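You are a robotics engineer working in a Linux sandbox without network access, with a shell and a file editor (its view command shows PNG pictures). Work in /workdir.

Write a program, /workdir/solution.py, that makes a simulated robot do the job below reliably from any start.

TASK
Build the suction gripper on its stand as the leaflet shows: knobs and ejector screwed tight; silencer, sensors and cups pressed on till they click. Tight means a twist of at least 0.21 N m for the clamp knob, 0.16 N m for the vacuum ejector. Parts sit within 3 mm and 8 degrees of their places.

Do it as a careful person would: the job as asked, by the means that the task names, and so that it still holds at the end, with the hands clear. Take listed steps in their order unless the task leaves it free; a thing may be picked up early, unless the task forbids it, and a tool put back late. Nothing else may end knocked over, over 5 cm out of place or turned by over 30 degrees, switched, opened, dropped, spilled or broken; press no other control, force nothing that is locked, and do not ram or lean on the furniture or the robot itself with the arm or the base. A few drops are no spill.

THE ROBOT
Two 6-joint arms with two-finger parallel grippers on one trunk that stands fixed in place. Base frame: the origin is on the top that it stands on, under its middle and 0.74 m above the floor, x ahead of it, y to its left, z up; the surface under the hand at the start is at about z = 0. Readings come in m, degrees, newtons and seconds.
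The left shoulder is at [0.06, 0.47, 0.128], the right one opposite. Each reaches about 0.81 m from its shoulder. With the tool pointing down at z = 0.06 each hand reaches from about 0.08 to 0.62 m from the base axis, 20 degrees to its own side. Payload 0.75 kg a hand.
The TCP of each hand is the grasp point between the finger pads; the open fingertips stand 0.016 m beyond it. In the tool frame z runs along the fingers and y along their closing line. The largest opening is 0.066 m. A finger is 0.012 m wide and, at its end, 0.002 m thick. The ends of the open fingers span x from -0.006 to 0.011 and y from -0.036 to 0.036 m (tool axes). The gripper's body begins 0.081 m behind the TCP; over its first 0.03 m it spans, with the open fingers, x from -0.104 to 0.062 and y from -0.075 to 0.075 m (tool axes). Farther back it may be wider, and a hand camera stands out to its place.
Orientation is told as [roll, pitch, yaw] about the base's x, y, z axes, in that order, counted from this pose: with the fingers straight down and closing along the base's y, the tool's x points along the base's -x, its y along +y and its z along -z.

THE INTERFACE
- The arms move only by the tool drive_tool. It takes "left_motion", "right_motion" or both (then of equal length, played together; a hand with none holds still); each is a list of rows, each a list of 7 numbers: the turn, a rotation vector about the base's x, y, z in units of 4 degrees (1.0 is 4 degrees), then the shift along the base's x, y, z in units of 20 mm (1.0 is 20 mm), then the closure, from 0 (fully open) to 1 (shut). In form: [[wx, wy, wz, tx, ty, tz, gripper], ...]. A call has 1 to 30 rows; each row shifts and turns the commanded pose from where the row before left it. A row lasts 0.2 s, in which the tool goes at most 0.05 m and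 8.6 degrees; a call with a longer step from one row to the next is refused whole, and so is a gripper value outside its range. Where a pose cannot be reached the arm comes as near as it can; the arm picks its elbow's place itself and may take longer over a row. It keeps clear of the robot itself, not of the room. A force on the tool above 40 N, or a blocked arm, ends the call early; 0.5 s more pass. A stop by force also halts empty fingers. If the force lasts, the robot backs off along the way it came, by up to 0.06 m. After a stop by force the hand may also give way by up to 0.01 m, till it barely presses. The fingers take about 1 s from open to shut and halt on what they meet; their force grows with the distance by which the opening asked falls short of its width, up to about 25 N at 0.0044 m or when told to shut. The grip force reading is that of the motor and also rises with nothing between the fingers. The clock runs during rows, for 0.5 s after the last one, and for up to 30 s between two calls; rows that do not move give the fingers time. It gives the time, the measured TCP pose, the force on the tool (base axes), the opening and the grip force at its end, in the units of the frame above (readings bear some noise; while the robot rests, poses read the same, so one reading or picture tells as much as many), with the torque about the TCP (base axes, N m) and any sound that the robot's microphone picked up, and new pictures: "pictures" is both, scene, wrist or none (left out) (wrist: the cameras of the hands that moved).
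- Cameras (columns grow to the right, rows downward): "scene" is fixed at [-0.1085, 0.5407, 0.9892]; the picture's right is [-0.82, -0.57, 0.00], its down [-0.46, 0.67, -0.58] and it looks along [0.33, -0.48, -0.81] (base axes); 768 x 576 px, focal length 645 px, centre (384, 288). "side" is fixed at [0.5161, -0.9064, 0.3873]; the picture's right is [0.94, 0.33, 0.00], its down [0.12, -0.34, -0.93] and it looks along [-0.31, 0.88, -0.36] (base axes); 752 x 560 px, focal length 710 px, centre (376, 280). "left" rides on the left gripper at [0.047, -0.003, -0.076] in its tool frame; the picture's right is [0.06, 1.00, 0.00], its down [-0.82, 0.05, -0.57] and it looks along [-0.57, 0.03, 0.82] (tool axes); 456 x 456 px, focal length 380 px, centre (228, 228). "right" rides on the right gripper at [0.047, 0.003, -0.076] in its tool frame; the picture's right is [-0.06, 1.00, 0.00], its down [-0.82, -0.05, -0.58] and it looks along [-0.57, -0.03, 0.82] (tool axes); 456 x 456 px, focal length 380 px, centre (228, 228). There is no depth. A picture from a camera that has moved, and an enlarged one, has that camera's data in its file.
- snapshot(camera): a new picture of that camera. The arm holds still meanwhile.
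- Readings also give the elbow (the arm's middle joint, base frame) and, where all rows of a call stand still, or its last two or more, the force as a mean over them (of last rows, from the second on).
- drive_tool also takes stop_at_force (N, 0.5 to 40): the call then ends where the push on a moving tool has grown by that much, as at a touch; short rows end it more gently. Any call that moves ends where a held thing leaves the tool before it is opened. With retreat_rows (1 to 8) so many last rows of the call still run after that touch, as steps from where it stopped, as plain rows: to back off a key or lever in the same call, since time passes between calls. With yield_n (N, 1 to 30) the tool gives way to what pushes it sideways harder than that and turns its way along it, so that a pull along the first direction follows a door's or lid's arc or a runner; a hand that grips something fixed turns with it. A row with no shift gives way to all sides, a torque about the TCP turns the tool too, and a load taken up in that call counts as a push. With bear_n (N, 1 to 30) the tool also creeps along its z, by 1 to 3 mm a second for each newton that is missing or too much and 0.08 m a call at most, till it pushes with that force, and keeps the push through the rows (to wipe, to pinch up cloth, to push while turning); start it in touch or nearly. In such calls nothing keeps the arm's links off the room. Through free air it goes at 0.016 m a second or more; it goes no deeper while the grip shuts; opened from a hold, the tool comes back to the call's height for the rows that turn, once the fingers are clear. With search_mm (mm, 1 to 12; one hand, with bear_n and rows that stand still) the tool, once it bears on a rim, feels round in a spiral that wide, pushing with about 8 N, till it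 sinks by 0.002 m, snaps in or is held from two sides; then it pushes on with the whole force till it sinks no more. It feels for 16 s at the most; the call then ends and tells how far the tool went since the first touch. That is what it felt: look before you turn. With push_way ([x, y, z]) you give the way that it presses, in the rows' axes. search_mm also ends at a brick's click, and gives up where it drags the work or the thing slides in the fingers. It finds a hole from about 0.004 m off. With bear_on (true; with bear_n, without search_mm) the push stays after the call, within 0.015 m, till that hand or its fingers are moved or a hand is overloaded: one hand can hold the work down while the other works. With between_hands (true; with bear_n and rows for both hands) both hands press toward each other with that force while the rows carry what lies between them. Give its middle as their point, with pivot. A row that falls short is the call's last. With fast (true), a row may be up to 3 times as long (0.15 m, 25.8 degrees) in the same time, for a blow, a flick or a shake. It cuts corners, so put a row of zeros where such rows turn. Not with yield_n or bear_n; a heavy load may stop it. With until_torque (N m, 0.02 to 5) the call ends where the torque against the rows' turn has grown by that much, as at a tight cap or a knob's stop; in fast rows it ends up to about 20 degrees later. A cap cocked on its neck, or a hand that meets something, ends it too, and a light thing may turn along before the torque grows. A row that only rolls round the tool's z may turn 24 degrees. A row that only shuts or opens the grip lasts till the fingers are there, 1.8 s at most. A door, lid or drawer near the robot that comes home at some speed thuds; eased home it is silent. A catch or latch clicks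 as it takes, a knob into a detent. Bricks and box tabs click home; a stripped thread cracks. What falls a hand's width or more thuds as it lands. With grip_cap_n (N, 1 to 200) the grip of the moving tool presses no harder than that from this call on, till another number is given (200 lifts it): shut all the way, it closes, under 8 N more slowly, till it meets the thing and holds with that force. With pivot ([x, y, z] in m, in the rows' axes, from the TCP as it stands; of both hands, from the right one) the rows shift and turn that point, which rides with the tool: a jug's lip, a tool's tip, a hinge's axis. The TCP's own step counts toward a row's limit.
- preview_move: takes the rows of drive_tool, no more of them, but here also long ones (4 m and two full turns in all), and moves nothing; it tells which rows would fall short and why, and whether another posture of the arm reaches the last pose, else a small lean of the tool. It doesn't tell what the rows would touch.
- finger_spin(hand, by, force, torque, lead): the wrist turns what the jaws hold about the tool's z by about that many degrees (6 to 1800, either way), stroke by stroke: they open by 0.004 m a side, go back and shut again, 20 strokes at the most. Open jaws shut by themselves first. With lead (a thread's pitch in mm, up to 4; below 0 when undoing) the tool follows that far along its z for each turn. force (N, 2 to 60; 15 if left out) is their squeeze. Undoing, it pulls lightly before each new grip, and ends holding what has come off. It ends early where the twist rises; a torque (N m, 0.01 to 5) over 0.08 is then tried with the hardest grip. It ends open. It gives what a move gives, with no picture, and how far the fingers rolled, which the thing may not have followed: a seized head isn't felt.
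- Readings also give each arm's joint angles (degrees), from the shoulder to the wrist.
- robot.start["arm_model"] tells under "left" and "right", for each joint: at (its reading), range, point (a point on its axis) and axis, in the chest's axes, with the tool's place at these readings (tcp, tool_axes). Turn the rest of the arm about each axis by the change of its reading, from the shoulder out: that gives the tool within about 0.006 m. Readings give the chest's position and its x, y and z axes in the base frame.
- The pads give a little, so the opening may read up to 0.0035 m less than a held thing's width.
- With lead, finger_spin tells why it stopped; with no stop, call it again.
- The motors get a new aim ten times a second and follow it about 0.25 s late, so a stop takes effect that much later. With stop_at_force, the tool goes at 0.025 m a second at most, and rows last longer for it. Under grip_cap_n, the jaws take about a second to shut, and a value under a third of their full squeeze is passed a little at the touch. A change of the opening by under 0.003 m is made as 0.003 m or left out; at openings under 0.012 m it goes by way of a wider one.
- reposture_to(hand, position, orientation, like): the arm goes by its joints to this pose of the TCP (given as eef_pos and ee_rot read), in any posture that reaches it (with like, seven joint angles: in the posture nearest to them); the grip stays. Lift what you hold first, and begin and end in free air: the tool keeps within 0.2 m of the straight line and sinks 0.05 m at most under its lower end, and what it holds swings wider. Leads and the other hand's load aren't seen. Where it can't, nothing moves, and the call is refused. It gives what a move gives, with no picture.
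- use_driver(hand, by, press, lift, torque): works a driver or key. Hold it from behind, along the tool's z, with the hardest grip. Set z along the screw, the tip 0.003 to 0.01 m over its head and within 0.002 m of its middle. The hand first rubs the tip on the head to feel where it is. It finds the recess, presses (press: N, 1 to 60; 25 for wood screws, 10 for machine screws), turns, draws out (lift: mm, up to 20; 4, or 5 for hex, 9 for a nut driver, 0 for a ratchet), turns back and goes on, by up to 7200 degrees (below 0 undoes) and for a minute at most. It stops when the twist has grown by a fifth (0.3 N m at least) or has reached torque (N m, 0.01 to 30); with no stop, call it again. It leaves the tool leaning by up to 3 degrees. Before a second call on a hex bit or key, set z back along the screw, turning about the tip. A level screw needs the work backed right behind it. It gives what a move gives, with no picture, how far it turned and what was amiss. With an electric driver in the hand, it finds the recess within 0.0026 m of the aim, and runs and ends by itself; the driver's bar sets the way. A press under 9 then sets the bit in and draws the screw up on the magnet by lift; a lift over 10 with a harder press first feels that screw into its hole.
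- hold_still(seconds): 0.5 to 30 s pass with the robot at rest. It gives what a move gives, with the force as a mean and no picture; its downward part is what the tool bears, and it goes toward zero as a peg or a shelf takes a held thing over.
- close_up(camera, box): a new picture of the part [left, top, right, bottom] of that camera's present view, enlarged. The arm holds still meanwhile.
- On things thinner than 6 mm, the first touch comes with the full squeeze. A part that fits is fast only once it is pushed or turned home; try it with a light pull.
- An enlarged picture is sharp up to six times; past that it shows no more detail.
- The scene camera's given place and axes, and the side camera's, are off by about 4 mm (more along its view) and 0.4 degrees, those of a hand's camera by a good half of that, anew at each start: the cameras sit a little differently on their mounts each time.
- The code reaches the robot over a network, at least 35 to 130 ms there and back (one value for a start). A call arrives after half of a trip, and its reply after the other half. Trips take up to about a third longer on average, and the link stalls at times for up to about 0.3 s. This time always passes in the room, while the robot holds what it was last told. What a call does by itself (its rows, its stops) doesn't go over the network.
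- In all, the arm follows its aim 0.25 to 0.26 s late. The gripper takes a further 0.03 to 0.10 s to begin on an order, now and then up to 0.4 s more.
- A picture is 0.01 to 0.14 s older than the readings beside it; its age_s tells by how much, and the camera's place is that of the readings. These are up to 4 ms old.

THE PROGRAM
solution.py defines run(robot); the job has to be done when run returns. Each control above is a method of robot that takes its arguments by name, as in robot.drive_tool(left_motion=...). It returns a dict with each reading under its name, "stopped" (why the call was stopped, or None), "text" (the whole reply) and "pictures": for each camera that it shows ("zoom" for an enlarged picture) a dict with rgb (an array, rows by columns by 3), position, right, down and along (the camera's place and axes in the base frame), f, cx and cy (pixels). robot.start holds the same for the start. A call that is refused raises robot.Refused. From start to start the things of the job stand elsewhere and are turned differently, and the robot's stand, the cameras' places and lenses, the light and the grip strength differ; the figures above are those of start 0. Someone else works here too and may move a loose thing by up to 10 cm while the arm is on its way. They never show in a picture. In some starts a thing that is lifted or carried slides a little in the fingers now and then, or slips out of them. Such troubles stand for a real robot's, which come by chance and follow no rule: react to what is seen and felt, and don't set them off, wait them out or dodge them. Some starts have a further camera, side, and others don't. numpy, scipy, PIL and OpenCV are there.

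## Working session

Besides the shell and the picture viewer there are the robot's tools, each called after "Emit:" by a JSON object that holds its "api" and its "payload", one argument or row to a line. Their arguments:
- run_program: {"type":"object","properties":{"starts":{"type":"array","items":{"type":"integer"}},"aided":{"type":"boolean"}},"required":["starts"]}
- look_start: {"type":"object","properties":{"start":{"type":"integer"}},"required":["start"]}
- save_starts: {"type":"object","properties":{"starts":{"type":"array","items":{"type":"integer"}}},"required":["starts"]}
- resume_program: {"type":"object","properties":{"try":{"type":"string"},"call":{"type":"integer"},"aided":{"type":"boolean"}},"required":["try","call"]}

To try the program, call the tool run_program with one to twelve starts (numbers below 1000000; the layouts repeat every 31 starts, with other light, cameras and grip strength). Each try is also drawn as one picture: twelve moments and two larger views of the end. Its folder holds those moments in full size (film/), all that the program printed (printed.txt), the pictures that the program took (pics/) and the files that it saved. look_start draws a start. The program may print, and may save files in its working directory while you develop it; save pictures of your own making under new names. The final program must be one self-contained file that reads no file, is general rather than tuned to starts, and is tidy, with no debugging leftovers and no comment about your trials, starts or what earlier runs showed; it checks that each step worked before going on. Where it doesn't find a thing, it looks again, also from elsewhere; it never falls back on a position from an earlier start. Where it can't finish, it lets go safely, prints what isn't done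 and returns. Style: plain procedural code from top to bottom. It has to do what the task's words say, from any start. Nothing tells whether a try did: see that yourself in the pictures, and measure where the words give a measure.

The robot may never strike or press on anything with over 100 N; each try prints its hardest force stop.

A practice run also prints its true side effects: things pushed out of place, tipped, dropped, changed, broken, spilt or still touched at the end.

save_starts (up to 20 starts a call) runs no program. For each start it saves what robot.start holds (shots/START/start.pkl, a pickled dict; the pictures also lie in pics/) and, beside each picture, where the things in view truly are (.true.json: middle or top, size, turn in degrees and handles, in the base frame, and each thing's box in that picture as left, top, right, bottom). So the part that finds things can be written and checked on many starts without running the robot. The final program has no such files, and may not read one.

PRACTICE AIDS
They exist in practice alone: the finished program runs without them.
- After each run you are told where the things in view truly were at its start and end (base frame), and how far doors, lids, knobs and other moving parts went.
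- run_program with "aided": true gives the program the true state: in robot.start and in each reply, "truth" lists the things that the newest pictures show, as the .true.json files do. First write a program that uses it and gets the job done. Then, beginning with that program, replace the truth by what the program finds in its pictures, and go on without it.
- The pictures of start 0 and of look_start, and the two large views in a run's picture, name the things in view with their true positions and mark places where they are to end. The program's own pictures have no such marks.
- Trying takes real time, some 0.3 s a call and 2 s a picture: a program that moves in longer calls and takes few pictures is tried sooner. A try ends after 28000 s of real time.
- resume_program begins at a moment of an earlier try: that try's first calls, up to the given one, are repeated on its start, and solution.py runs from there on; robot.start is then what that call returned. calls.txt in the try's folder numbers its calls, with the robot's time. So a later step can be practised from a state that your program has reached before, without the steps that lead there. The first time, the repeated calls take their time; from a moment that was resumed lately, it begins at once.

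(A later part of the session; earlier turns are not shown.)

```bash
cd /workdir; cat src/k_plan.py; cat src/c_fit.py
```

```text
# ---------------------------------------------------------------- choosing grasps

# The leaflet's steps: the kind of part, the step that carries it (None: the stand) and its place there (mm).
STEPS = ([("spine", None, (0, 0, 36))]
         + [("cross arm", 0, (0, 85 * s, 20)) for s in PAIR] + [("knob", 0, (0, 85 * s, 32)) for s in PAIR]
         + [("ejector", 0, (0, 0, 20)), ("silencer", 5, (0, 0, 30))] + [("sensor", 0, (0, 44 * s, 9)) for s in PAIR]
         + [(kind, arm, (58 * s, 0, z)) for kind, z in (("spring", 16), ("cup", 43)) for arm in (1, 2) for s in PAIR])
SCREWED, PRESSED = ("knob", "ejector"), ("silencer", "sensor", "cup")
SPOTS = np.array([(x, y, 0) for x in np.arange(0.07, 0.52, 0.02) for y in np.arange(-0.46, 0.47, 0.02)])
RELAY = 3.0    # the cost of setting a part down and taking it again, against that of an awkward grasp


def seat_pose(step):
    _, carrier, place = STEPS[step]
    under = S["stand"] if carrier is None else S["built"][carrier]["T"] if carrier in S["built"] else seat_pose(carrier)
    return under @ pose(np.array(place) * MM)


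def still_to_come():
    return [{"kind": STEPS[step][0], "T": seat_pose(step)} for step in range(len(STEPS)) if step not in S["built"]]


def hold_pose(kind, hold, spin=0.0):
    """A part's pose in the tool's frame."""
    lean, height, depth, swivel, aside = hold
    across = 0 if kind in SCREWED and lean == 0 else 3.8 * MM
    return pose((across, aside, 0.016 - depth), rot_z(swivel) @ rot_y(np.pi - lean) @ rot_z(spin)) @ pose((0, 0, -height))


def endways(in_hand):
    return abs(in_hand[1, 2]) > 0.7


def span(kind, in_hand):
    """A part's width between the fingers."""
    if endways(in_hand):
        return np.ptp(KINDS[kind]["skin"][:, 2])
    by_neck = kind == "cup" and apply(inv(in_hand), [0.004, 0, 0.012])[2] < 0.009
    by_stud = KINDS[kind]["spins"] and abs(in_hand[1, int(kind == "spine")]) > 0.7
    return 0.018 if by_neck else 0.009 if by_stud else KINDS[kind]["width"]


def levelled(kind, T):
    """The same pose of a round part, turned about its axis till its y is level."""
    if KINDS[kind]["spins"] or tilt_of(T) < 0.2 or tilt_of(T) > np.pi - 0.2:
        return T
    return pose(T[:3, 3], rot_z(np.arctan2(T[1, 2], T[0, 2])) @ rot_y(tilt_of(T)))


def spins_of(kind, T, hold):
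    """The turns about a lying part's axis from which a hold can be taken, each with its cost."""
    if KINDS[kind]["spins"]:
        return [(spin + (np.pi / 2 if hold[1] > 0.02 else 0), 0) for spin in KINDS[kind]["spins"]]
    if abs(T[2, 2]) > 0.98:
        return [(spin * DEG, 0) for spin in range(0, 360, 60 if kind == "knob" else 15)]
    cants = (0, 25, -25) if hold in KINDS[kind]["spare"] else (0,)
    return [((spin + cant) * DEG, abs(cant) / 40) for spin in (0, 180) for cant in cants]


def lowest(kind, T):
    return apply(T, KINDS[kind]["skin"])[:, 2].min()


def hand_cost(space, side, T, widths, floor, rise=0.03, graze=0.0, leeway=0.0):
    """How awkward it is to have the hand at a pose and to get there, and the best opening; None if it can't be.
    The fingers' sloping backs may graze things by so much; leeway is taken off all margins."""
    spare = 3 * DEG - 8 * leeway
    q = reach(side, T, spare)
    before = None if q is None else reach(side, backed(T, 0.05 - 8 * leeway), spare)
    if before is None or reach(side, shifted(T, rise * EZ), spare) is None:
        return None
    if apply(T, finger_points(widths[0]))[:, 2].min() < floor + 0.4 * MM - leeway:
        return None
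    body = min(body_gap(space, side, T, q), body_gap(space, side, backed(T, 0.05), q))
    if body < 0.004 - leeway:
        return None
    gaps, own = [], min(own_gap(side, q), own_gap(side, before)) + 2.5 * leeway
    passed = T, backed(T, 0.018), shifted(T, 0.015 * EZ), shifted(T, 0.03 * EZ)
    for width in widths:
        points = np.vstack([apply(near, finger_points(width)) for near in passed])
        points[:, 2] = np.maximum(points[:, 2], floor + 0.009)
        gap = distance(space, points, np.tile(FINGER_BALLS, len(passed)), 0.007) + graze + leeway / 2
        gaps.append(min(gap, 0.007, 0.6 * own + 0.002))
    if max(gaps) < 0.3 * MM:
        return None
    failed = sum(cost for s, tried, cost in S["failed"] if s == side and alike_poses(T, tried, 0.015, 20 * DEG))
    strain = failed + max(0, 42 * DEG - q[2]) * 3 + max(0, 35 * DEG - q[4]) * 3 + 0.1 * abs(q[5]) + 0.1 * abs(q[3])
    return 0.002 / max(gaps) + 0.008 / body + strain, widths[int(np.argmax(gaps))]


def best_pick(space, side, kind, T, hold, near=None):
    """The handiest way to take a lying part by a hold: cost, its pose in the hand and the opening. None if there is none.
    With near, a grasp that was planned before is brought up to date, and its margins may shrink a little."""
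    T = levelled(kind, T)
    floor = lowest(kind, T)
    options = []
    for spin, cost in spins_of(kind, T, hold):
        in_hand = hold_pose(kind, hold, spin)
        widths = np.minimum(span(kind, in_hand) + np.array([15, 10, 6]) * MM, OPEN)
        found = hand_cost(space, side, T @ inv(in_hand), widths, floor, graze=2 * MM * (hold in KINDS[kind]["spare"]),
                          leeway=max(S["leeway"], 0 if near is None else MM))
        if found:
            apart = 0 if near is None else np.linalg.norm(rotvec(near @ in_hand @ inv(T)))
            options.append((found[0] + cost + apart, in_hand, found[1]))
    return min(options, key=lambda o: o[0], default=None)


def best_put(space, side, kind, in_hand, targets, rise=0.03, leeway=0.0):
    """The handiest of some poses to bring a held part to: cost, that pose and the opening to let go with."""
    options, widths = [], span(kind, in_hand) + np.array([12, 7]) * MM
    for T in targets:
        found = hand_cost(space, side, T @ inv(in_hand), widths, lowest(kind, T), rise, leeway=leeway)
        if found:
            options.append((found[0], T, found[1]))
    return min(options, key=lambda o: o[0], default=None)


def put_as_held(side, targets, rise=0.03):
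    """The same for a part as it has come to lie in the hand, with smaller margins if need be."""
    part, space = S["held"][side], room()
    return (best_put(space, side, part["kind"], part["in_hand"], targets, rise)
            or best_put(space, side, part["kind"], part["in_hand"], targets, rise, 3 * MM))


def turned(kind, T):
    """All poses that leave a part the same as at T."""
    return [T @ pose(R=rot_z(a)) for a in ((0, np.pi) if KINDS[kind]["spins"] else np.arange(0, 360, 15) * DEG)]


def alike(kind, T, in_hand):
    """The poses like T in which a held part can be set down."""
    if abs(T[2, 2]) > 0.98:
        return turned(kind, T)
    if endways(in_hand):
        return [T @ pose(R=rot_z(-np.arctan2(in_hand[2, 1], in_hand[2, 0])))]
    closing = in_hand[1, :3]
    return [T @ pose(R=rot_z(a + np.arctan2(closing[0], closing[1]))) for a in (0, np.pi)]


def hold_cost(kind, hold):
    if hold in KINDS[kind]["spare"]:
        return 6 + 2 * hold[3] + 100 * abs(hold[1] - KINDS[kind]["model"]["middle"][2])
    deepest = max(h[2] for h in KINDS[kind]["holds"] if h[:2] == hold[:2])
    return 1.5 * abs(hold[0]) + (0.8 if hold[2] < deepest else 0)


def view_cost(kind, hold):
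    """The camera sees best how a held part meets its seat if it looks nearly along the part's axis."""
    return 0 if KINDS[kind]["spins"] else 3 * max(0, -hold[0]) + (4 * max(0, hold[0] - 15 * DEG) if kind == "cup" else 0)


def first_spin(kind):
    return (KINDS[kind]["spins"] or (0,))[0]


def finishes(step):
    """The hands and holds that can bring a part to its seat, each with its cost."""
    kind = STEPS[step][0]
    space, out = room(), []
    for side in SIDES:
        for hold in KINDS[kind]["holds"]:
            if abs(hold[0]) <= (0 if kind in SCREWED else 61 * DEG):
                put = best_put(space, side, kind, hold_pose(kind, hold, first_spin(kind)), turned(kind, seat_pose(step)),
                               KINDS[kind]["entry"] + 0.025)
                if put:
                    out.append((put[0] + hold_cost(kind, hold) + view_cost(kind, hold), side, hold))
    return sorted(out)


def any_grasp(kind):
    return sorted((hold_cost(kind, hold), side, hold) for side in SIDES for hold in KINDS[kind]["holds"]
                  if abs(hold[0]) <= 61 * DEG)


def best_way(space, kind, T, ends, bar=1e3):
    """The cheapest pick that suits one of some (cost, hand, hold): a plan, or None."""
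    best = None
    for cost, side, hold in ends:
        if cost + 0.5 >= (best["cost"] if best else bar):
            break
        pick = best_pick(space, side, kind, T, hold)
        if pick and cost + pick[0] < (best["cost"] if best else bar):
            best = {"cost": cost + pick[0], "side": side, "hold": hold, "in_hand": pick[1], "width": pick[2]}
    return best


def lay_downs(kind, spot, tilt):
    if tilt == 0 and not KINDS[kind]["spins"]:
        return [resting(kind, spot, 0, 0)]
    return [resting(kind, spot, yaw * DEG, tilt) for yaw in range(0, 180 if tilt == 0 else 360, 30)]


def free_spots(part, sides):
    """Clear places on the table that the given hands reach, the handiest first."""
    space = room(part, more=still_to_come())
    wanted = KINDS[part["kind"]]["width"] / 2 + 0.035
    out = []
    for spot in SPOTS:
        far = [np.linalg.norm((spot - SHOULDER[side])[:2]) for side in sides]
        if max(far) < 0.66 and min(far) > 0.24:
            gap = distance(space, spot[None] + 0.008 * EZ, far=wanted)
            if gap > wanted - 0.022:
                out.append((40 * (wanted - gap) + sum(12 * max(0, f - 0.5) for f in far)
                            + np.linalg.norm(spot - middle(part)) + np.linalg.norm(spot - S["stand"][:3, 3]), spot))
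    return [spot for _, spot in sorted(out, key=lambda o: o[0])]


def best_relay(part, ends, bar=1e3):
    """The cheapest way to set a part down where one of some (cost, hand, hold) can take it: a plan, or None."""
    kind = part["kind"]
    here, clear, later = room(), room(part), room(part, more=still_to_come())
    picks = []
    for group in ("holds", "spare"):
        if not picks or picks[0][0] > 3.5:
            found = [(side, hold, best_pick(here, side, kind, part["T"], hold)) for side in SIDES for hold in KINDS[kind][group]]
            picks += [(pick[0] + 0.4 * hold_cost(kind, hold), side, hold, pick) for side, hold, pick in found if pick]
            picks.sort(key=lambda p: p[0])
    best = None
    for tilt in ([0.0] if 0 in KINDS[kind]["rests"] else []) + ([np.pi / 2] if not KINDS[kind]["spins"] else []):
        for giver, taker in {(p[1], e[1]) for p in picks for e in ends}:
            tried, hits = [], 0
            for spot in free_spots(part, {giver, taker}):
                if hits >= 2 or len(tried) >= 14:
                    break
                if any(np.linalg.norm(spot - other) < 0.03 for other in tried):
                    continue
                tried.append(spot)
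                for T in lay_downs(kind, spot, tilt):
                    limit = (best["cost"] if best else bar) - RELAY - picks[0][0] - 0.5 - tilt
                    if distance(later, apply(T, KINDS[kind]["skin"])) < 0.01:
                        continue
                    then = best_way(later, kind, T, [e for e in ends if e[1] == taker], limit)
                    for cost, side, hold, pick in picks if then else ():
                        put = side == giver and best_put(clear, side, kind, pick[1], alike(kind, T, pick[1]))
                        if put:
                            hits += 1
                            cost += put[0] + then["cost"] + RELAY + tilt
                            if cost < (best["cost"] if best else bar):
                                best = {"cost": cost, "side": side, "hold": hold, "in_hand": pick[1], "width": pick[2],
                                        "spot": T}
                            break
    return best


def plan_to_clear(part):
    plan = best_relay(part, any_grasp(part["kind"]))
    return plan and dict(plan, part=part)


def plan_to_make_room(shapes, but):
    """A plan that takes away the nearest loose part round some placed shapes, or None."""
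    space = solids(shapes)
    gaps = [(distance(space, apply(p["T"], KINDS[p["kind"]]["skin"]), far=0.05), p) for p in loose() if p is not but]
    plans = (plan_to_clear(p) for gap, p in sorted(gaps, key=lambda g: g[0]) if gap < 0.04)
    return next((plan for plan in plans if plan), None)


def plan_for(step):
    """Which part to take for a step, how, and whether to set it down on the way: a plan, or None."""
    kind, ends, space = STEPS[step][0], finishes(step), room()
    if not ends:
        return plan_to_make_room([(KINDS[kind]["bulk"], seat_pose(step))], None)
    parts = sorted(loose(kind), key=lambda p: -p["merit"])[:sum(p["kind"] == kind for p in still_to_come())]
    best = None
    for part in parts:
        plan = best_way(space, kind, part["T"], ends, best["cost"] if best else 1e3)
        best = dict(plan, part=part) if plan else best
    for goal in (ends, any_grasp(kind)):
        for part in parts:
            if not best or goal is ends and best["cost"] > RELAY + ends[0][0] + 1.7:
                plan = best_relay(part, goal, best["cost"] if best else 1e3)
                best = dict(plan, part=part) if plan else best
    for part in parts:
        best = best or plan_to_make_room([placed_shape(part)], part)
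    return best


def hemmed_in(part):
    """Whether a part lies where the growing gripper would cover it or keep the hands from it."""
    kind, later = part["kind"], still_to_come()
    if (abs(apply(inv(S["stand"]), middle(part))[:2]) > (0.14, 0.18)).any() or KINDS[kind]["spins"]:
        return False
    swept = np.vstack([apply(shifted(part["T"], rise * EZ), KINDS[kind]["skin"]) for rise in (0, 0.02, 0.04)])
    near = distance(solids([placed_shape(p) for p in later]), swept) < 0.012
    return near or best_way(room(more=later), kind, part["T"], any_grasp(kind), 3.2 + tilt_of(part["T"])) is None

# ---------------------------------------------------------------- fitting shapes to pictures

def project(view, P):
    """Pixels (as array indices) and depths of points."""
    Q = (np.atleast_2d(P) - view["T"][:3, 3]) @ view["T"][:3, :3]
    depth = np.maximum(Q[:, 2], 1e-3)
    return Q[:, :2] / depth[:, None] * view["f"] + view["c"], depth


def sight(view, px):
    """The line of sight through pixels, scaled to unit depth."""
    px = (np.atleast_2d(px) - view["c"]) / view["f"]
    return np.c_[px, np.ones(len(px))] @ view["T"][:3, :3].T


def on_level(view, px, z):
    way = sight(view, px)
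    return view["T"][:3, 3] + way * ((z - view["T"][2, 3]) / np.minimum(way[:, 2], -1e-3))[:, None]


def in_sight(view, px, margin=3):
    h, w = view["free"].shape
    ok = (px[:, 0] > margin) & (px[:, 0] < w - 1 - margin) & (px[:, 1] > margin) & (px[:, 1] < h - 1 - margin)
    ok[ok] = view["free"][px[ok, 1].round().astype(int), px[ok, 0].round().astype(int)] > 0
    return ok


def seen_edges(view, model, T, others=(), gap=5):
    """Visible edge samples of a shape at pose T, about gap pixels apart, in the shape's frame."""
    eye = apply(inv(T), view["T"][:3, 3])
    P, along = outline(model, eye, gap * np.linalg.norm(eye) / view["f"])
    keep = in_sight(view, project(view, apply(T, P))[0])
    P, along = P[keep], along[keep]
    keep = ~hidden(model, eye, P)
    for other, place in others:
        back = inv(place)
        keep[keep] = ~hidden(other, apply(back, view["T"][:3, 3]), apply(back @ T, P[keep]), 0.7 * MM)
    return P[keep], along[keep]


def edge_normals(view, T, P, along):
    px = project(view, apply(T, P))[0]
    way = project(view, apply(T, P + 1e-4 * along))[0] - px
    way /= np.maximum(np.linalg.norm(way, axis=1, keepdims=True), 1e-9)
    return px, np.c_[-way[:, 1], way[:, 0]]


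def find_edges(view, px, normal, reach):
    """For each sample the likeliest picture edge along its normal: offset and strength (0 to 1)."""
    half = int(np.ceil(2.2 * reach)) + 2
    s = np.arange(-half, half + 1, dtype=np.float32)
    profile = 0
    for aside in (-1.3, 0, 1.3):
        x = px[:, :1] + aside * normal[:, 1:] + s * normal[:, :1]
        y = px[:, 1:] - aside * normal[:, :1] + s * normal[:, 1:]
        profile = profile + cv2.remap(view["tone"], x.astype(np.float32), y.astype(np.float32), cv2.INTER_LINEAR,
                                      borderMode=cv2.BORDER_REPLICATE)
    slope = np.sqrt((((profile[:, 2:] - profile[:, :-2]) / 6) ** 2).sum(2))
    mid = slope[:, 1:-1]
    strength = np.clip((mid - view["grain"]) / (mid + 6), 0, 1) * ((mid >= slope[:, :-2]) & (mid > slope[:, 2:]))
    best = np.argmax(strength ** 2 * np.exp(-0.5 * (s[2:-2] / reach) ** 2), axis=1)
    row = np.arange(len(px))
    a, b, c = slope[row, best], slope[row, best + 1], slope[row, best + 2]
    return s[2:-2][best] + np.clip(0.5 * (a - c) / np.minimum(a - 2 * b + c, -1e-6), -0.5, 0.5), strength[row, best]


def belief(centre, shift, spin, axes=np.eye(3)):
    """How far a pose may be off: mm along and degrees about the given axes, turning about centre."""
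    rows = np.zeros((6, 6))
    rows[:3, :3] = axes.T / (np.ones(3) * shift * MM)[:, None]
    rows[3:, 3:] = axes.T / (np.ones(3) * spin * DEG)[:, None]
    return np.asarray(centre, float), rows.T @ rows


def nudged(T, centre, x):
    R = turn(x[3:])
    return pose(centre + x[:3] + R @ (T[:3, 3] - centre), R @ T[:3, :3])


def fit(views, model, start, prior, others=(), reaches=(5, 3, 2, 1.2, 1.2), mean=None):
    """Pull a shape's edges onto the pictures' edges. Gives the pose, how well it agrees (0 to 1),
    the number of samples and the information matrix."""
    centre, info = prior
    mean = start if mean is None else mean
    R = (start @ inv(mean))[:3, :3]
    x = np.r_[start[:3, 3] - centre - R @ (mean[:3, 3] - centre), rotvec(R)]
    T, agree, count, H = start, 0, 0, info
    for reach in reaches:
        found = []
        for view in views:
            P, along = seen_edges(view, model, T, others)
            if len(P) > 3:
                px, normal = edge_normals(view, T, P, along)
                offset, strength = find_edges(view, px, normal, reach)
                found.append((view, P, px + offset[:, None] * normal, normal, strength))
        if not found:
            return T, 0, 0, info
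        for _ in range(3):
            H, g, good = info.copy(), -info @ x, []
            for view, P, target, normal, strength in found:
                W = apply(T, P)
                px, depth = project(view, W)
                miss = ((target - px) * normal).sum(1)
                slope = np.c_[normal * view["f"], -((px - view["c"]) * normal).sum(1)] / depth[:, None]
                slope = slope @ view["T"][:3, :3].T
                J = np.c_[slope, np.cross(W - centre - x[:3], slope)]
                weight = strength / (1 + (miss / (0.6 * reach)) ** 2) ** 2 / (0.5 + 0.5 * reach) ** 2
                H += J.T @ (J * weight[:, None])
                g += J.T @ (weight * miss)
                good.append(np.minimum(2 * strength, 1) * np.exp(-0.5 * (miss / 1.0) ** 2))
            x = x + np.linalg.solve(H, g)
            T = nudged(mean, centre, x)
        good = np.concatenate(good)
        agree, count = good.mean(), len(good)
    return T, agree, count, H


def edge_maps(view):
    """Blurred edge strength in eight directions, at half size."""
    if "maps" not in view:
        small = cv2.pyrDown(view["tone"])
        gx, gy = cv2.Sobel(small, -1, 1, 0, scale=0.125), cv2.Sobel(small, -1, 0, 1, scale=0.125)
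        xx, xy, yy = (gx * gx).sum(2), (gx * gy).sum(2), (gy * gy).sum(2)
        size, angle = np.sqrt(xx + yy), 0.5 * np.arctan2(2 * xy, xx - yy)
        size = np.clip((size - view["grain"]) / (size + 8), 0, 1) * (view["free"][::2, ::2] > 0)
        view["maps"] = np.array([cv2.GaussianBlur(size * (np.cos(angle - k * np.pi / 8) ** 8 - 0.2), (0, 0), 0.8)
                                 for k in range(8)], np.float32)
    return view["maps"]


def slide(view, model, T, radius, others=(), keep=1):
    """Shift a shape across the picture to where its edges match best: a list of (score, pose)."""
    P, along = seen_edges(view, model, T, others, gap=8)
    if len(P) < 8:
        return []
    pick = np.linspace(0, len(P) - 1, min(len(P), 260)).astype(int)
    px, normal = edge_normals(view, T, P[pick], along[pick])
    r = int(radius / 2) + 1
    maps = np.pad(edge_maps(view), ((0, 0), (r, r), (r, r)))
    score = np.zeros((2 * r + 1, 2 * r + 1), np.float32)
    way = np.round(np.arctan2(normal[:, 1], normal[:, 0]) * 8 / np.pi).astype(int) % 8
    for (u, v), k in zip(np.round(px / 2).astype(int), way):
        score += maps[k, v:v + 2 * r + 1, u:u + 2 * r + 1]
    middle = apply(T, P.mean(0))
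    at, depth = project(view, middle)
    out = []
    for _ in range(keep):
        v, u = np.unravel_index(score.argmax(), score.shape)
        step = (sight(view, at + [2 * (u - r), 2 * (v - r)]) - sight(view, at))[0] * depth[0]
        out.append((score[v, u] / len(px), shifted(T, step)))
        cv2.circle(score, (int(u), int(v)), 4, -1e3, -1)
    return out


def tone_of(rgb):
    """Brightness and two colour differences, and the grain of their gradients."""
    tone = cv2.transform(rgb.astype(np.float32), np.array([[0.3, 0.5, 0.2], [0.8, -0.8, 0], [0.4, 0.4, -0.8]]))
    tone = cv2.GaussianBlur(tone, (0, 0), 0.6)
    return tone, 0.6 * float(np.median(np.linalg.norm(tone[::3, 2::3] - tone[::3, :-2:3], axis=2))) + 0.3
```

```bash
cd /workdir; cat src/l_pick.py; cat dev/s1.py; cat dev/hook.py dev/full.py dev/build.sh dev/final.sh; cat src/0_head.txt
```

```text
# ---------------------------------------------------------------- picking up and setting down

HOVER = 0.065
PADS = np.array([0.004, 0, 0.01])    # where the fingers grip, in the tool's frame


def around(part):
    return middle(part) + KINDS[part["kind"]]["model"]["radius"] * np.vstack([np.eye(3), -np.eye(3)])


def examine(view, part):
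    """Find out from an enlarged picture how a loose part lies. Gives the part, or None if it is not there."""
    kind, K = part["kind"], KINDS[part["kind"]]
    before, was = part["T"], middle(part)
    detect(view)
    near = [p for p in loose(kind) if np.linalg.norm(middle(p) - was) < 0.03]
    if not near:
        return None
    part = min(near, key=lambda p: np.linalg.norm(middle(p) - was))
    views = [view]
    if not K["spins"]:
        views = [zoom(view, around(part))]
        views.insert(0, halved(views[0]))
        survey_maps(views[0])
    views[0]["bench"] |= cover(views[0], [placed_shape(part)], grow=0.009) & (views[0]["free"] > 0)
    best = identify_anew(views[0], part, tries=6)
    if not best or best["merit"] < 0.4:
        lose(part)
        return None
    others = in_the_way(views, K["model"], best["T"], [part])
    lean = 1.0 if K["spins"] else 3.0
    as_before = identify(views[0], kind, [before], [part]) or best
    fits = [fit(views, K["model"], T, lying_belief(kind, T, 3, lean), others, (5, 4, 3, 2, 1.5, 1.5))
            for T in (best["T"], as_before["T"])]
    T, agree = fits[int(fits[1][1] > fits[0][1] + 0.05 and as_before["merit"] > 0.3)][:2]
    part.update(best, T=T)
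    if kind == "silencer":
        orient(views[1], part)
    note('examine', kind, middle(part) * 1000, tilt_of(T) / DEG, 'merit', best["merit"], 'agree', agree, 'moved', (middle(part) - was) * 1000)
    return part


def look_for_hole(part):
    """Look at the lying silencer's ends until it is plain which of them has the hole."""
    heading = np.arctan2(part["T"][1, 2], part["T"][0, 2])
    sides = sorted(SIDES, key=lambda side: np.linalg.norm(SHOULDER[side] - middle(part)) - 0.2 * (side == S["busy"]))
    for side, end in [(side, end) for side in sides for end in ((0, 180), (180,), (0,))]:
        yaws = heading + np.add.outer(end, [0, 15, -15]).ravel() * DEG
        view = look(side, middle(part), (0.17, 0.22, 0.28), yaws, (0.55, 0.45, 0.7))
        part = examine(view, part) if view else part
        if not part or "hole" in part:
            return
    part["hole"] = -part["T"][:3, 2]


def roundness(side):
    """What share of its width the held part keeps in the grip: a cup is squashed till it sits on its stem."""
    part = S["held"][side]
    return min(1, opening(side) / (0.925 * span("cup", part["in_hand"]))) if part["kind"] == "cup" else 1


def feel(views, side):
    """Measure how the held part sits in the hand. Gives how well the pictures agree."""
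    part, tool = S["held"][side], views[0]["tool"]
    K, centre = KINDS[part["kind"]], apply(tool, PADS)
    mean = tool @ np.diag([1, roundness(side), 1, 1]) @ part["in_hand"]
    prior = belief(centre, (1, 0.6, 1), (1.5, 5, 1.5), tool[:3, :3])

    def refined(start):
        rough = fit(views[:1], K["model"], start, prior, mean=mean)[0]
        T, agree = fit(views, K["model"], rough, prior, reaches=(4, 3, 2, 1.5, 1.2), mean=mean)[:2]
        moved = np.linalg.norm(apply(T, K["skin"][::20]) - apply(mean, K["skin"][::20]), axis=1).mean()
        return agree - 20 * moved, agree, T

    best = refined(mean)
    if best[1] < 0.9 * part["agreed"]:
        swung = [nudged(mean, centre, np.r_[0, 0, 0, pitch * DEG * tool[:3, 1]]) for pitch in (-21, -14, -7, 0, 7, 14, 21)]
        starts = swung + [T for start in swung for _, T in slide(views[0], K["model"], start, 24)]
        best = max(best, *map(refined, starts), key=lambda f: f[0])
    _, agree, T = best
    change = inv(tool) @ T @ inv(mean) @ tool
    slip = np.r_[apply(change, PADS) - PADS, rotvec(change)]
    note('feel', part["kind"], 'agree', agree, 'shift', slip[:3] * 1000, 'turn', slip[3:] / DEG)
    if agree > 0.4:
        part["in_hand"] = nudged(part["in_hand"], PADS, slip * [1, 0, 1, 0, 1, 0])    # the pads allow no other slip
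        part["agreed"] = max(agree, 0.55)
        update_hands()
    return agree


def close_on(side, part, in_hand, width):
    """From just before a part, go in and shut the fingers on it. True if they hold it."""
    kind, grasp = part["kind"], part["T"] @ inv(in_hand)
    settle(side, backed(grasp, 0.018), 1.5 * MM, tries=2)
    straight(side, backed(grasp, 0.004), 0.007)
    straight(side, grasp, 0.004)
    settle(side, grasp, 1.0 * MM, tries=3)
    note('grasp miss', miss(side, grasp) * 1000, S["reply"][side + "_force"])
    grip(side, 0)
    note('gripped', opening(side) * 1000, S["reply"][side + "_grasp_force"], miss(side, grasp) * 1000)
    if not -(0.016 if kind == "cup" else 0.006) < opening(side) - span(kind, in_hand) < 0.004 or opening(side) < 0.4 * span(kind, in_hand):
        S["failed"].append((side, grasp, 2.5))
        let_go(side, width)
        return False
    off = apply(inv(S["at"][side]) @ grasp, [0, 0, 0.01]) - [0, 0, 0.01]
    part.update(in_hand=shifted(in_hand, off * [1, 0, 1]), agreed=0.8)
    S["held"][side] = part
    update_hands()
    return True


def lift_off(side):
    """A path that lifts the held part. From beside an arm's foot, where it can catch, it is drawn away first."""
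    part, here, space = S["held"][side], S["at"][side], room()
    skin = apply(part["T"], KINDS[part["kind"]]["skin"])
    away = min(((point - foot[:3, 3]) * [1, 1, 0] for foot in S["base"].values() for point in skin), key=np.linalg.norm)
    if np.linalg.norm(away) > 0.122:
        return way_up(side, 0.03)
    ways = [rot_z(a) @ (0.126 * unit(away) - away) / np.cos(a) + 0.003 * EZ for a in np.array([0, 25, -25, 50, -50]) * DEG]
    clear = shifted(here, max(ways, key=lambda way: distance(space, skin + way, far=0.003)))
    return line(side, here, clear, 0.008) + line(side, clear, shifted(clear, 0.027 * EZ), 0.012)


def hover(side, grasp):
    """The pose before a grasp from which the open hand looks at the part."""
    poses = [backed(grasp, far) for far in (HOVER, 0.05, 0.085, 0.105)]
    return max(poses, key=lambda T: -1 if reach(side, T) is None else min(own_gap(side, reach(side, T)), 0.005))


def pick_up(plan):
    """Look at the plan's part from close by and take it. False if it has to be planned anew."""
    side, part = plan["side"], plan["part"]
    kind, model = part["kind"], KINDS[part["kind"]]["model"]
    before = levelled(kind, part["T"]) @ inv(plan["in_hand"])
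    S["trying"] = side, before
    part = examine(view_from(side, hover(side, before)), part)
    pick = part and best_pick(room(), side, kind, part["T"], plan["hold"], near=before)
    if not pick or not alike_poses(levelled(kind, part["T"]) @ inv(pick[1]), before, 0.025, 35 * DEG):
        return False
    _, in_hand, width = pick
    part["T"] = levelled(kind, part["T"])
    grasp = part["T"] @ inv(in_hand)
    grip(side, width)
    path = line(side, S["at"][side], backed(grasp, 0.045)) + line(side, backed(grasp, 0.045), backed(grasp, 0.022), 0.012)
    closer = view_after(side, path)
    survey_maps(closer)
    others = in_the_way([closer], model, part["T"], [part])
    T, agree = fit([closer], model, part["T"], lying_belief(kind, part["T"], 2), others)[:2]
    note('closer', agree, (T[:3, 3] - part["T"][:3, 3]) * 1000, showing(closer, kind, T, others))
    if agree < 0.3 or showing(closer, kind, T, others)[1] < 0.1:
        straight(side, backed(grasp, 0.05))
        lose(part)
        return False
    part["T"] = shifted(part["T"], apply(T, model["middle"]) - middle(part))
    if not close_on(side, part, in_hand, width):
        lose(part)
        return False
    feel([view_after(side, lift_off(side))], side)
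    return True


def release_width(side):
    """The opening that frees the held part and keeps the fingers clear of what stands round it."""
    part, space = S["held"][side], room()
    widths = np.minimum(span(part["kind"], part["in_hand"]) + np.array([12, 9, 6]) * MM, OPEN)
    return max(widths, key=lambda width: min(finger_gap(space, S["at"][side], width), 0.002))


def draw_back(side):
    """Draw the empty hand back along its axis, or upward where it has no room for that. Gives the view from there."""
    here = S["at"][side]
    near = backed(here, 0.025)
    for end in (backed(here, HOVER), backed(here, 0.05), shifted(near, 0.03 * EZ)):
        q = reach(side, end, 0)
        if q is not None and own_gap(side, q) > -0.004:
            try:
                return view_after(side, line(side, here, near, 0.01) + line(side, near, end))
            except RuntimeError:
                break
    return view_after(side, way_up(side, 0.05))


def let_go(side, width):
    grip(side, width)
    S["held"][side] = None
    return draw_back(side)


def set_down(side, spot):
    """Lay the held part on the table, as at the pose spot or turned about its axis."""
    part = S["held"][side]
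    kind = part["kind"]
    put = put_as_held(side, alike(kind, spot, part["in_hand"]))
    if not put:
        raise RuntimeError("the %s cannot be set down" % kind)
    _, T, width = put
    view = view_from(side, shifted(T @ inv(part["in_hand"]), 0.03 * EZ))
    feel([view], side)
    detect(view)
    goal = T @ inv(part["in_hand"])
    goal[2, 3] += max(0, lowest(kind, T) + MM - apply(goal, finger_points(width))[:, 2].min())
    if distance(solids([placed_shape(p) for p in others_than()]), apply(T, KINDS[kind]["skin"])) < 0.004:
        raise RuntimeError("something lies where the %s was to be set down" % kind)
    straight(side, shifted(goal, 0.006 * EZ), 0.01)
    straight(side, shifted(goal, 0.001 * EZ), 0.004)
    straight(side, shifted(goal, -0.0015 * EZ), 0.003)
    note('down', miss(side, goal) * 1000, S["reply"][side + "_force"])
    view = let_go(side, width)
    part.update(T=T, grain=1.0, hole=-T[:3, 2])
    detect(view)
from runlog import *
import runlog
def note(*a): pass
r='/workdir/runs/026_start164'
S.update(pickle.load(open(r+'/cp_34.pkl','rb'))[0])
p=loose('silencer')[0]; L=inv(S['stand'])@p['T']; print('ends',(apply(L,[0,0,0])*1000).round(1),(apply(L,[0,0,.024])*1000).round(1),'hole' in p, hemmed_in(p))
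ims=[]
for v in run_views(r,r+'/cp_34.pkl'):
    if v['n'] in (6,9,11,30,31):
        w=full(v); im=draw(w,[(STAND,S['stand'],(0,255,255)),(KINDS['silencer']['model'],p['T'],(255,0,255))],3)
        u,vv=(project(w,middle(p))[0][0]*3).astype(int); u=np.clip(u,185,1368-185); vv=np.clip(vv,185,1368-185); ims.append(im[vv-185:vv+185,u-185:u+185])
cv2.imwrite('../tmp/a.png',np.hstack(ims))
for S['leeway'] in (0,.0015,.003,.0045):
    out=[]
    for side in SIDES:
        for hold in KINDS['silencer']['holds']+KINDS['silencer']['spare']:
            b=best_pick(room(),side,'silencer',p['T'],hold)
            if b: out.append((round(b[0],1),side[0],round(hold[0]/DEG),hold[1],hold[2],round(hold[3]),round(b[2]*1000)))
    pl=plan_to_clear(p); print(S['leeway'],sorted(out)[:5],pl and pl['cost'])

# ---- development hooks (not part of the final program)
import pickle as _pk, os as _os, traceback as _tb
_LOG=open('log.pkl','wb'); _TXT=open('notes.txt','w'); _N=[0]; _call=call
CAP=[2300,9]
def note(*a):
    if a[0] in('TROUBLE','GONE'): CAP[1]-=1
    if a[0]=='TROUBLE' and not isinstance(a[1],RuntimeError): a=a+(_tb.format_exc()[-500:],)
    print('%4d %6.1f'%(_N[0],S['reply']['clock']),*[np.round(x,2).tolist() if isinstance(x,np.ndarray) else round(float(x),3) if isinstance(x,(float,np.floating)) else x for x in a],file=_TXT,flush=True)
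def _state(): return dict({k:v for k,v in S.items() if k not in('robot','reply','views')},last={k:v for k,v in S['reply'].items() if k!='pictures'})
def call(name,**k):
    if S['reply']['clock']>CAP[0] or CAP[1]<0: note('CAPPED'); CAP[:]=[1e9,99]; raise KeyError('cap')
    r=_call(name,**k); _N[0]+=1
    if 'truth' in r and r['truth']: S['truth']=r['truth']
    _pk.dump(('call',_N[0],name,k,{a:b for a,b in r.items() if a!='pictures'},{s:S['at'][s] for s in SIDES},{s:S['lead'][s].copy() for s in SIDES}),_LOG); _LOG.flush()
    if r.get('stopped'): note('STOPPED',name,r['stopped'])
    for key in r:
        if 'sound' in key or 'heard' in key: note('SOUND',name,key,r[key])
    return r
_hv=hand_view
def hand_view(side,picture,masked=True):
    v=_hv(side,picture,masked); v['n']=_N[0]
    _pk.dump(('view',_N[0],{k:v[k] for k in('T','f','c','side','q','tool','arms')},opening(side),np.array(picture['position']),[{a:b for a,b in p.items()} for p in S['parts']],{k:S[k] for k in('stand','tray','leaflet')}),_LOG); _LOG.flush()
    return v
_follow=follow
def follow(side,path,rest=0,**o):
    r=_follow(side,path,rest,**o)
    _pk.dump(('follow',_N[0],side,np.array(path),S['q'][side]+S['offsets'][side],bool(S['held'][side])),_LOG)
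    return r
def checkpoint(): _pk.dump((_state(),_N[0]),open('cp_%d.pkl'%_N[0],'wb')); note('checkpoint')
def restore(robot,path):
    st,n=_pk.load(open(path,'rb')); S.update(st); S['robot']=robot; S['reply']=robot.start if 'left_eef_pos' in robot.start else st['last']; _N[0]=n; S.setdefault("snaps",0); S.setdefault("leeway",0.0)
def told(r):
    import re
    return ' | '.join(l for l in r['text'].split('\n') if not re.match(r'(left_|right_|chest|clock|truth)',l))[:600]
def go(steps):
    import resource
    bad=[]
    for step in steps:
        checkpoint(); note('=== STEP',step,STEPS[step][0],'cpu',time.process_time(),'MB',resource.getrusage(0).ru_maxrss//1024)
        try:
            if not build(step): note('UNSURE',step); bad.append((step,'unsure'))
        except RuntimeError:
            note('FAILED',_tb.format_exc()[-300:]); checkpoint(); bad.append((step,'failed'))
            if step<3 or any(S['held'].values()) or len(bad)>2: break
    for side in SIDES: park(side)
    note('END',bad); print('END',bad,'snaps',S['snaps'])
ONLY=None
_build=build
def build(step):
    import resource
    checkpoint(); note('=== STEP',step,STEPS[step][0],'cpu',time.process_time(),'MB',resource.getrusage(0).ru_maxrss//1024)
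    try:
        ok=_build(step)
    except MISHAPS:
        note('FAILED',_tb.format_exc()[-300:]); checkpoint(); raise
    if not ok: note('UNSURE',step)
    return ok
_first=first_look
def first_look():
    _first()
    for p in S['parts']: note('part',p['kind'],middle(p)*1000,tilt_of(p['T'])/DEG,p['merit'])
_run=run
def run(robot):
    try: _run(robot)
    except Exception: note(_tb.format_exc()); checkpoint(); print('CAPPED or crashed')
    note('END'); print('snaps',S['snaps'])
#!/bin/bash
cd /workdir; cat src/[a-z]_*.py dev/hook.py "$@" > solution.py; python3 -m py_compile solution.py && date
python3 dev/names.py
#!/bin/bash
# hook-free build
cd /workdir; cat src/0_head.txt src/[a-z]_*.py | grep -v '^ *note(\|^ *checkpoint()' > solution.py; python3 -m py_compile solution.py && date
python3 dev/names.py; awk 'length>120' solution.py | wc -l
"""Builds the suction gripper on its stand, step by step as the leaflet shows.

Both arms are first calibrated by looking at the stand with their hand cameras. The parts are found by their colours
and measured by fitting their shapes to the edges in the pictures. Each part is then picked up (and set down and taken
again, if it lies the wrong way for its seat), put on, screwed tight or pressed till it clicks, and checked by eye.
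"""
```

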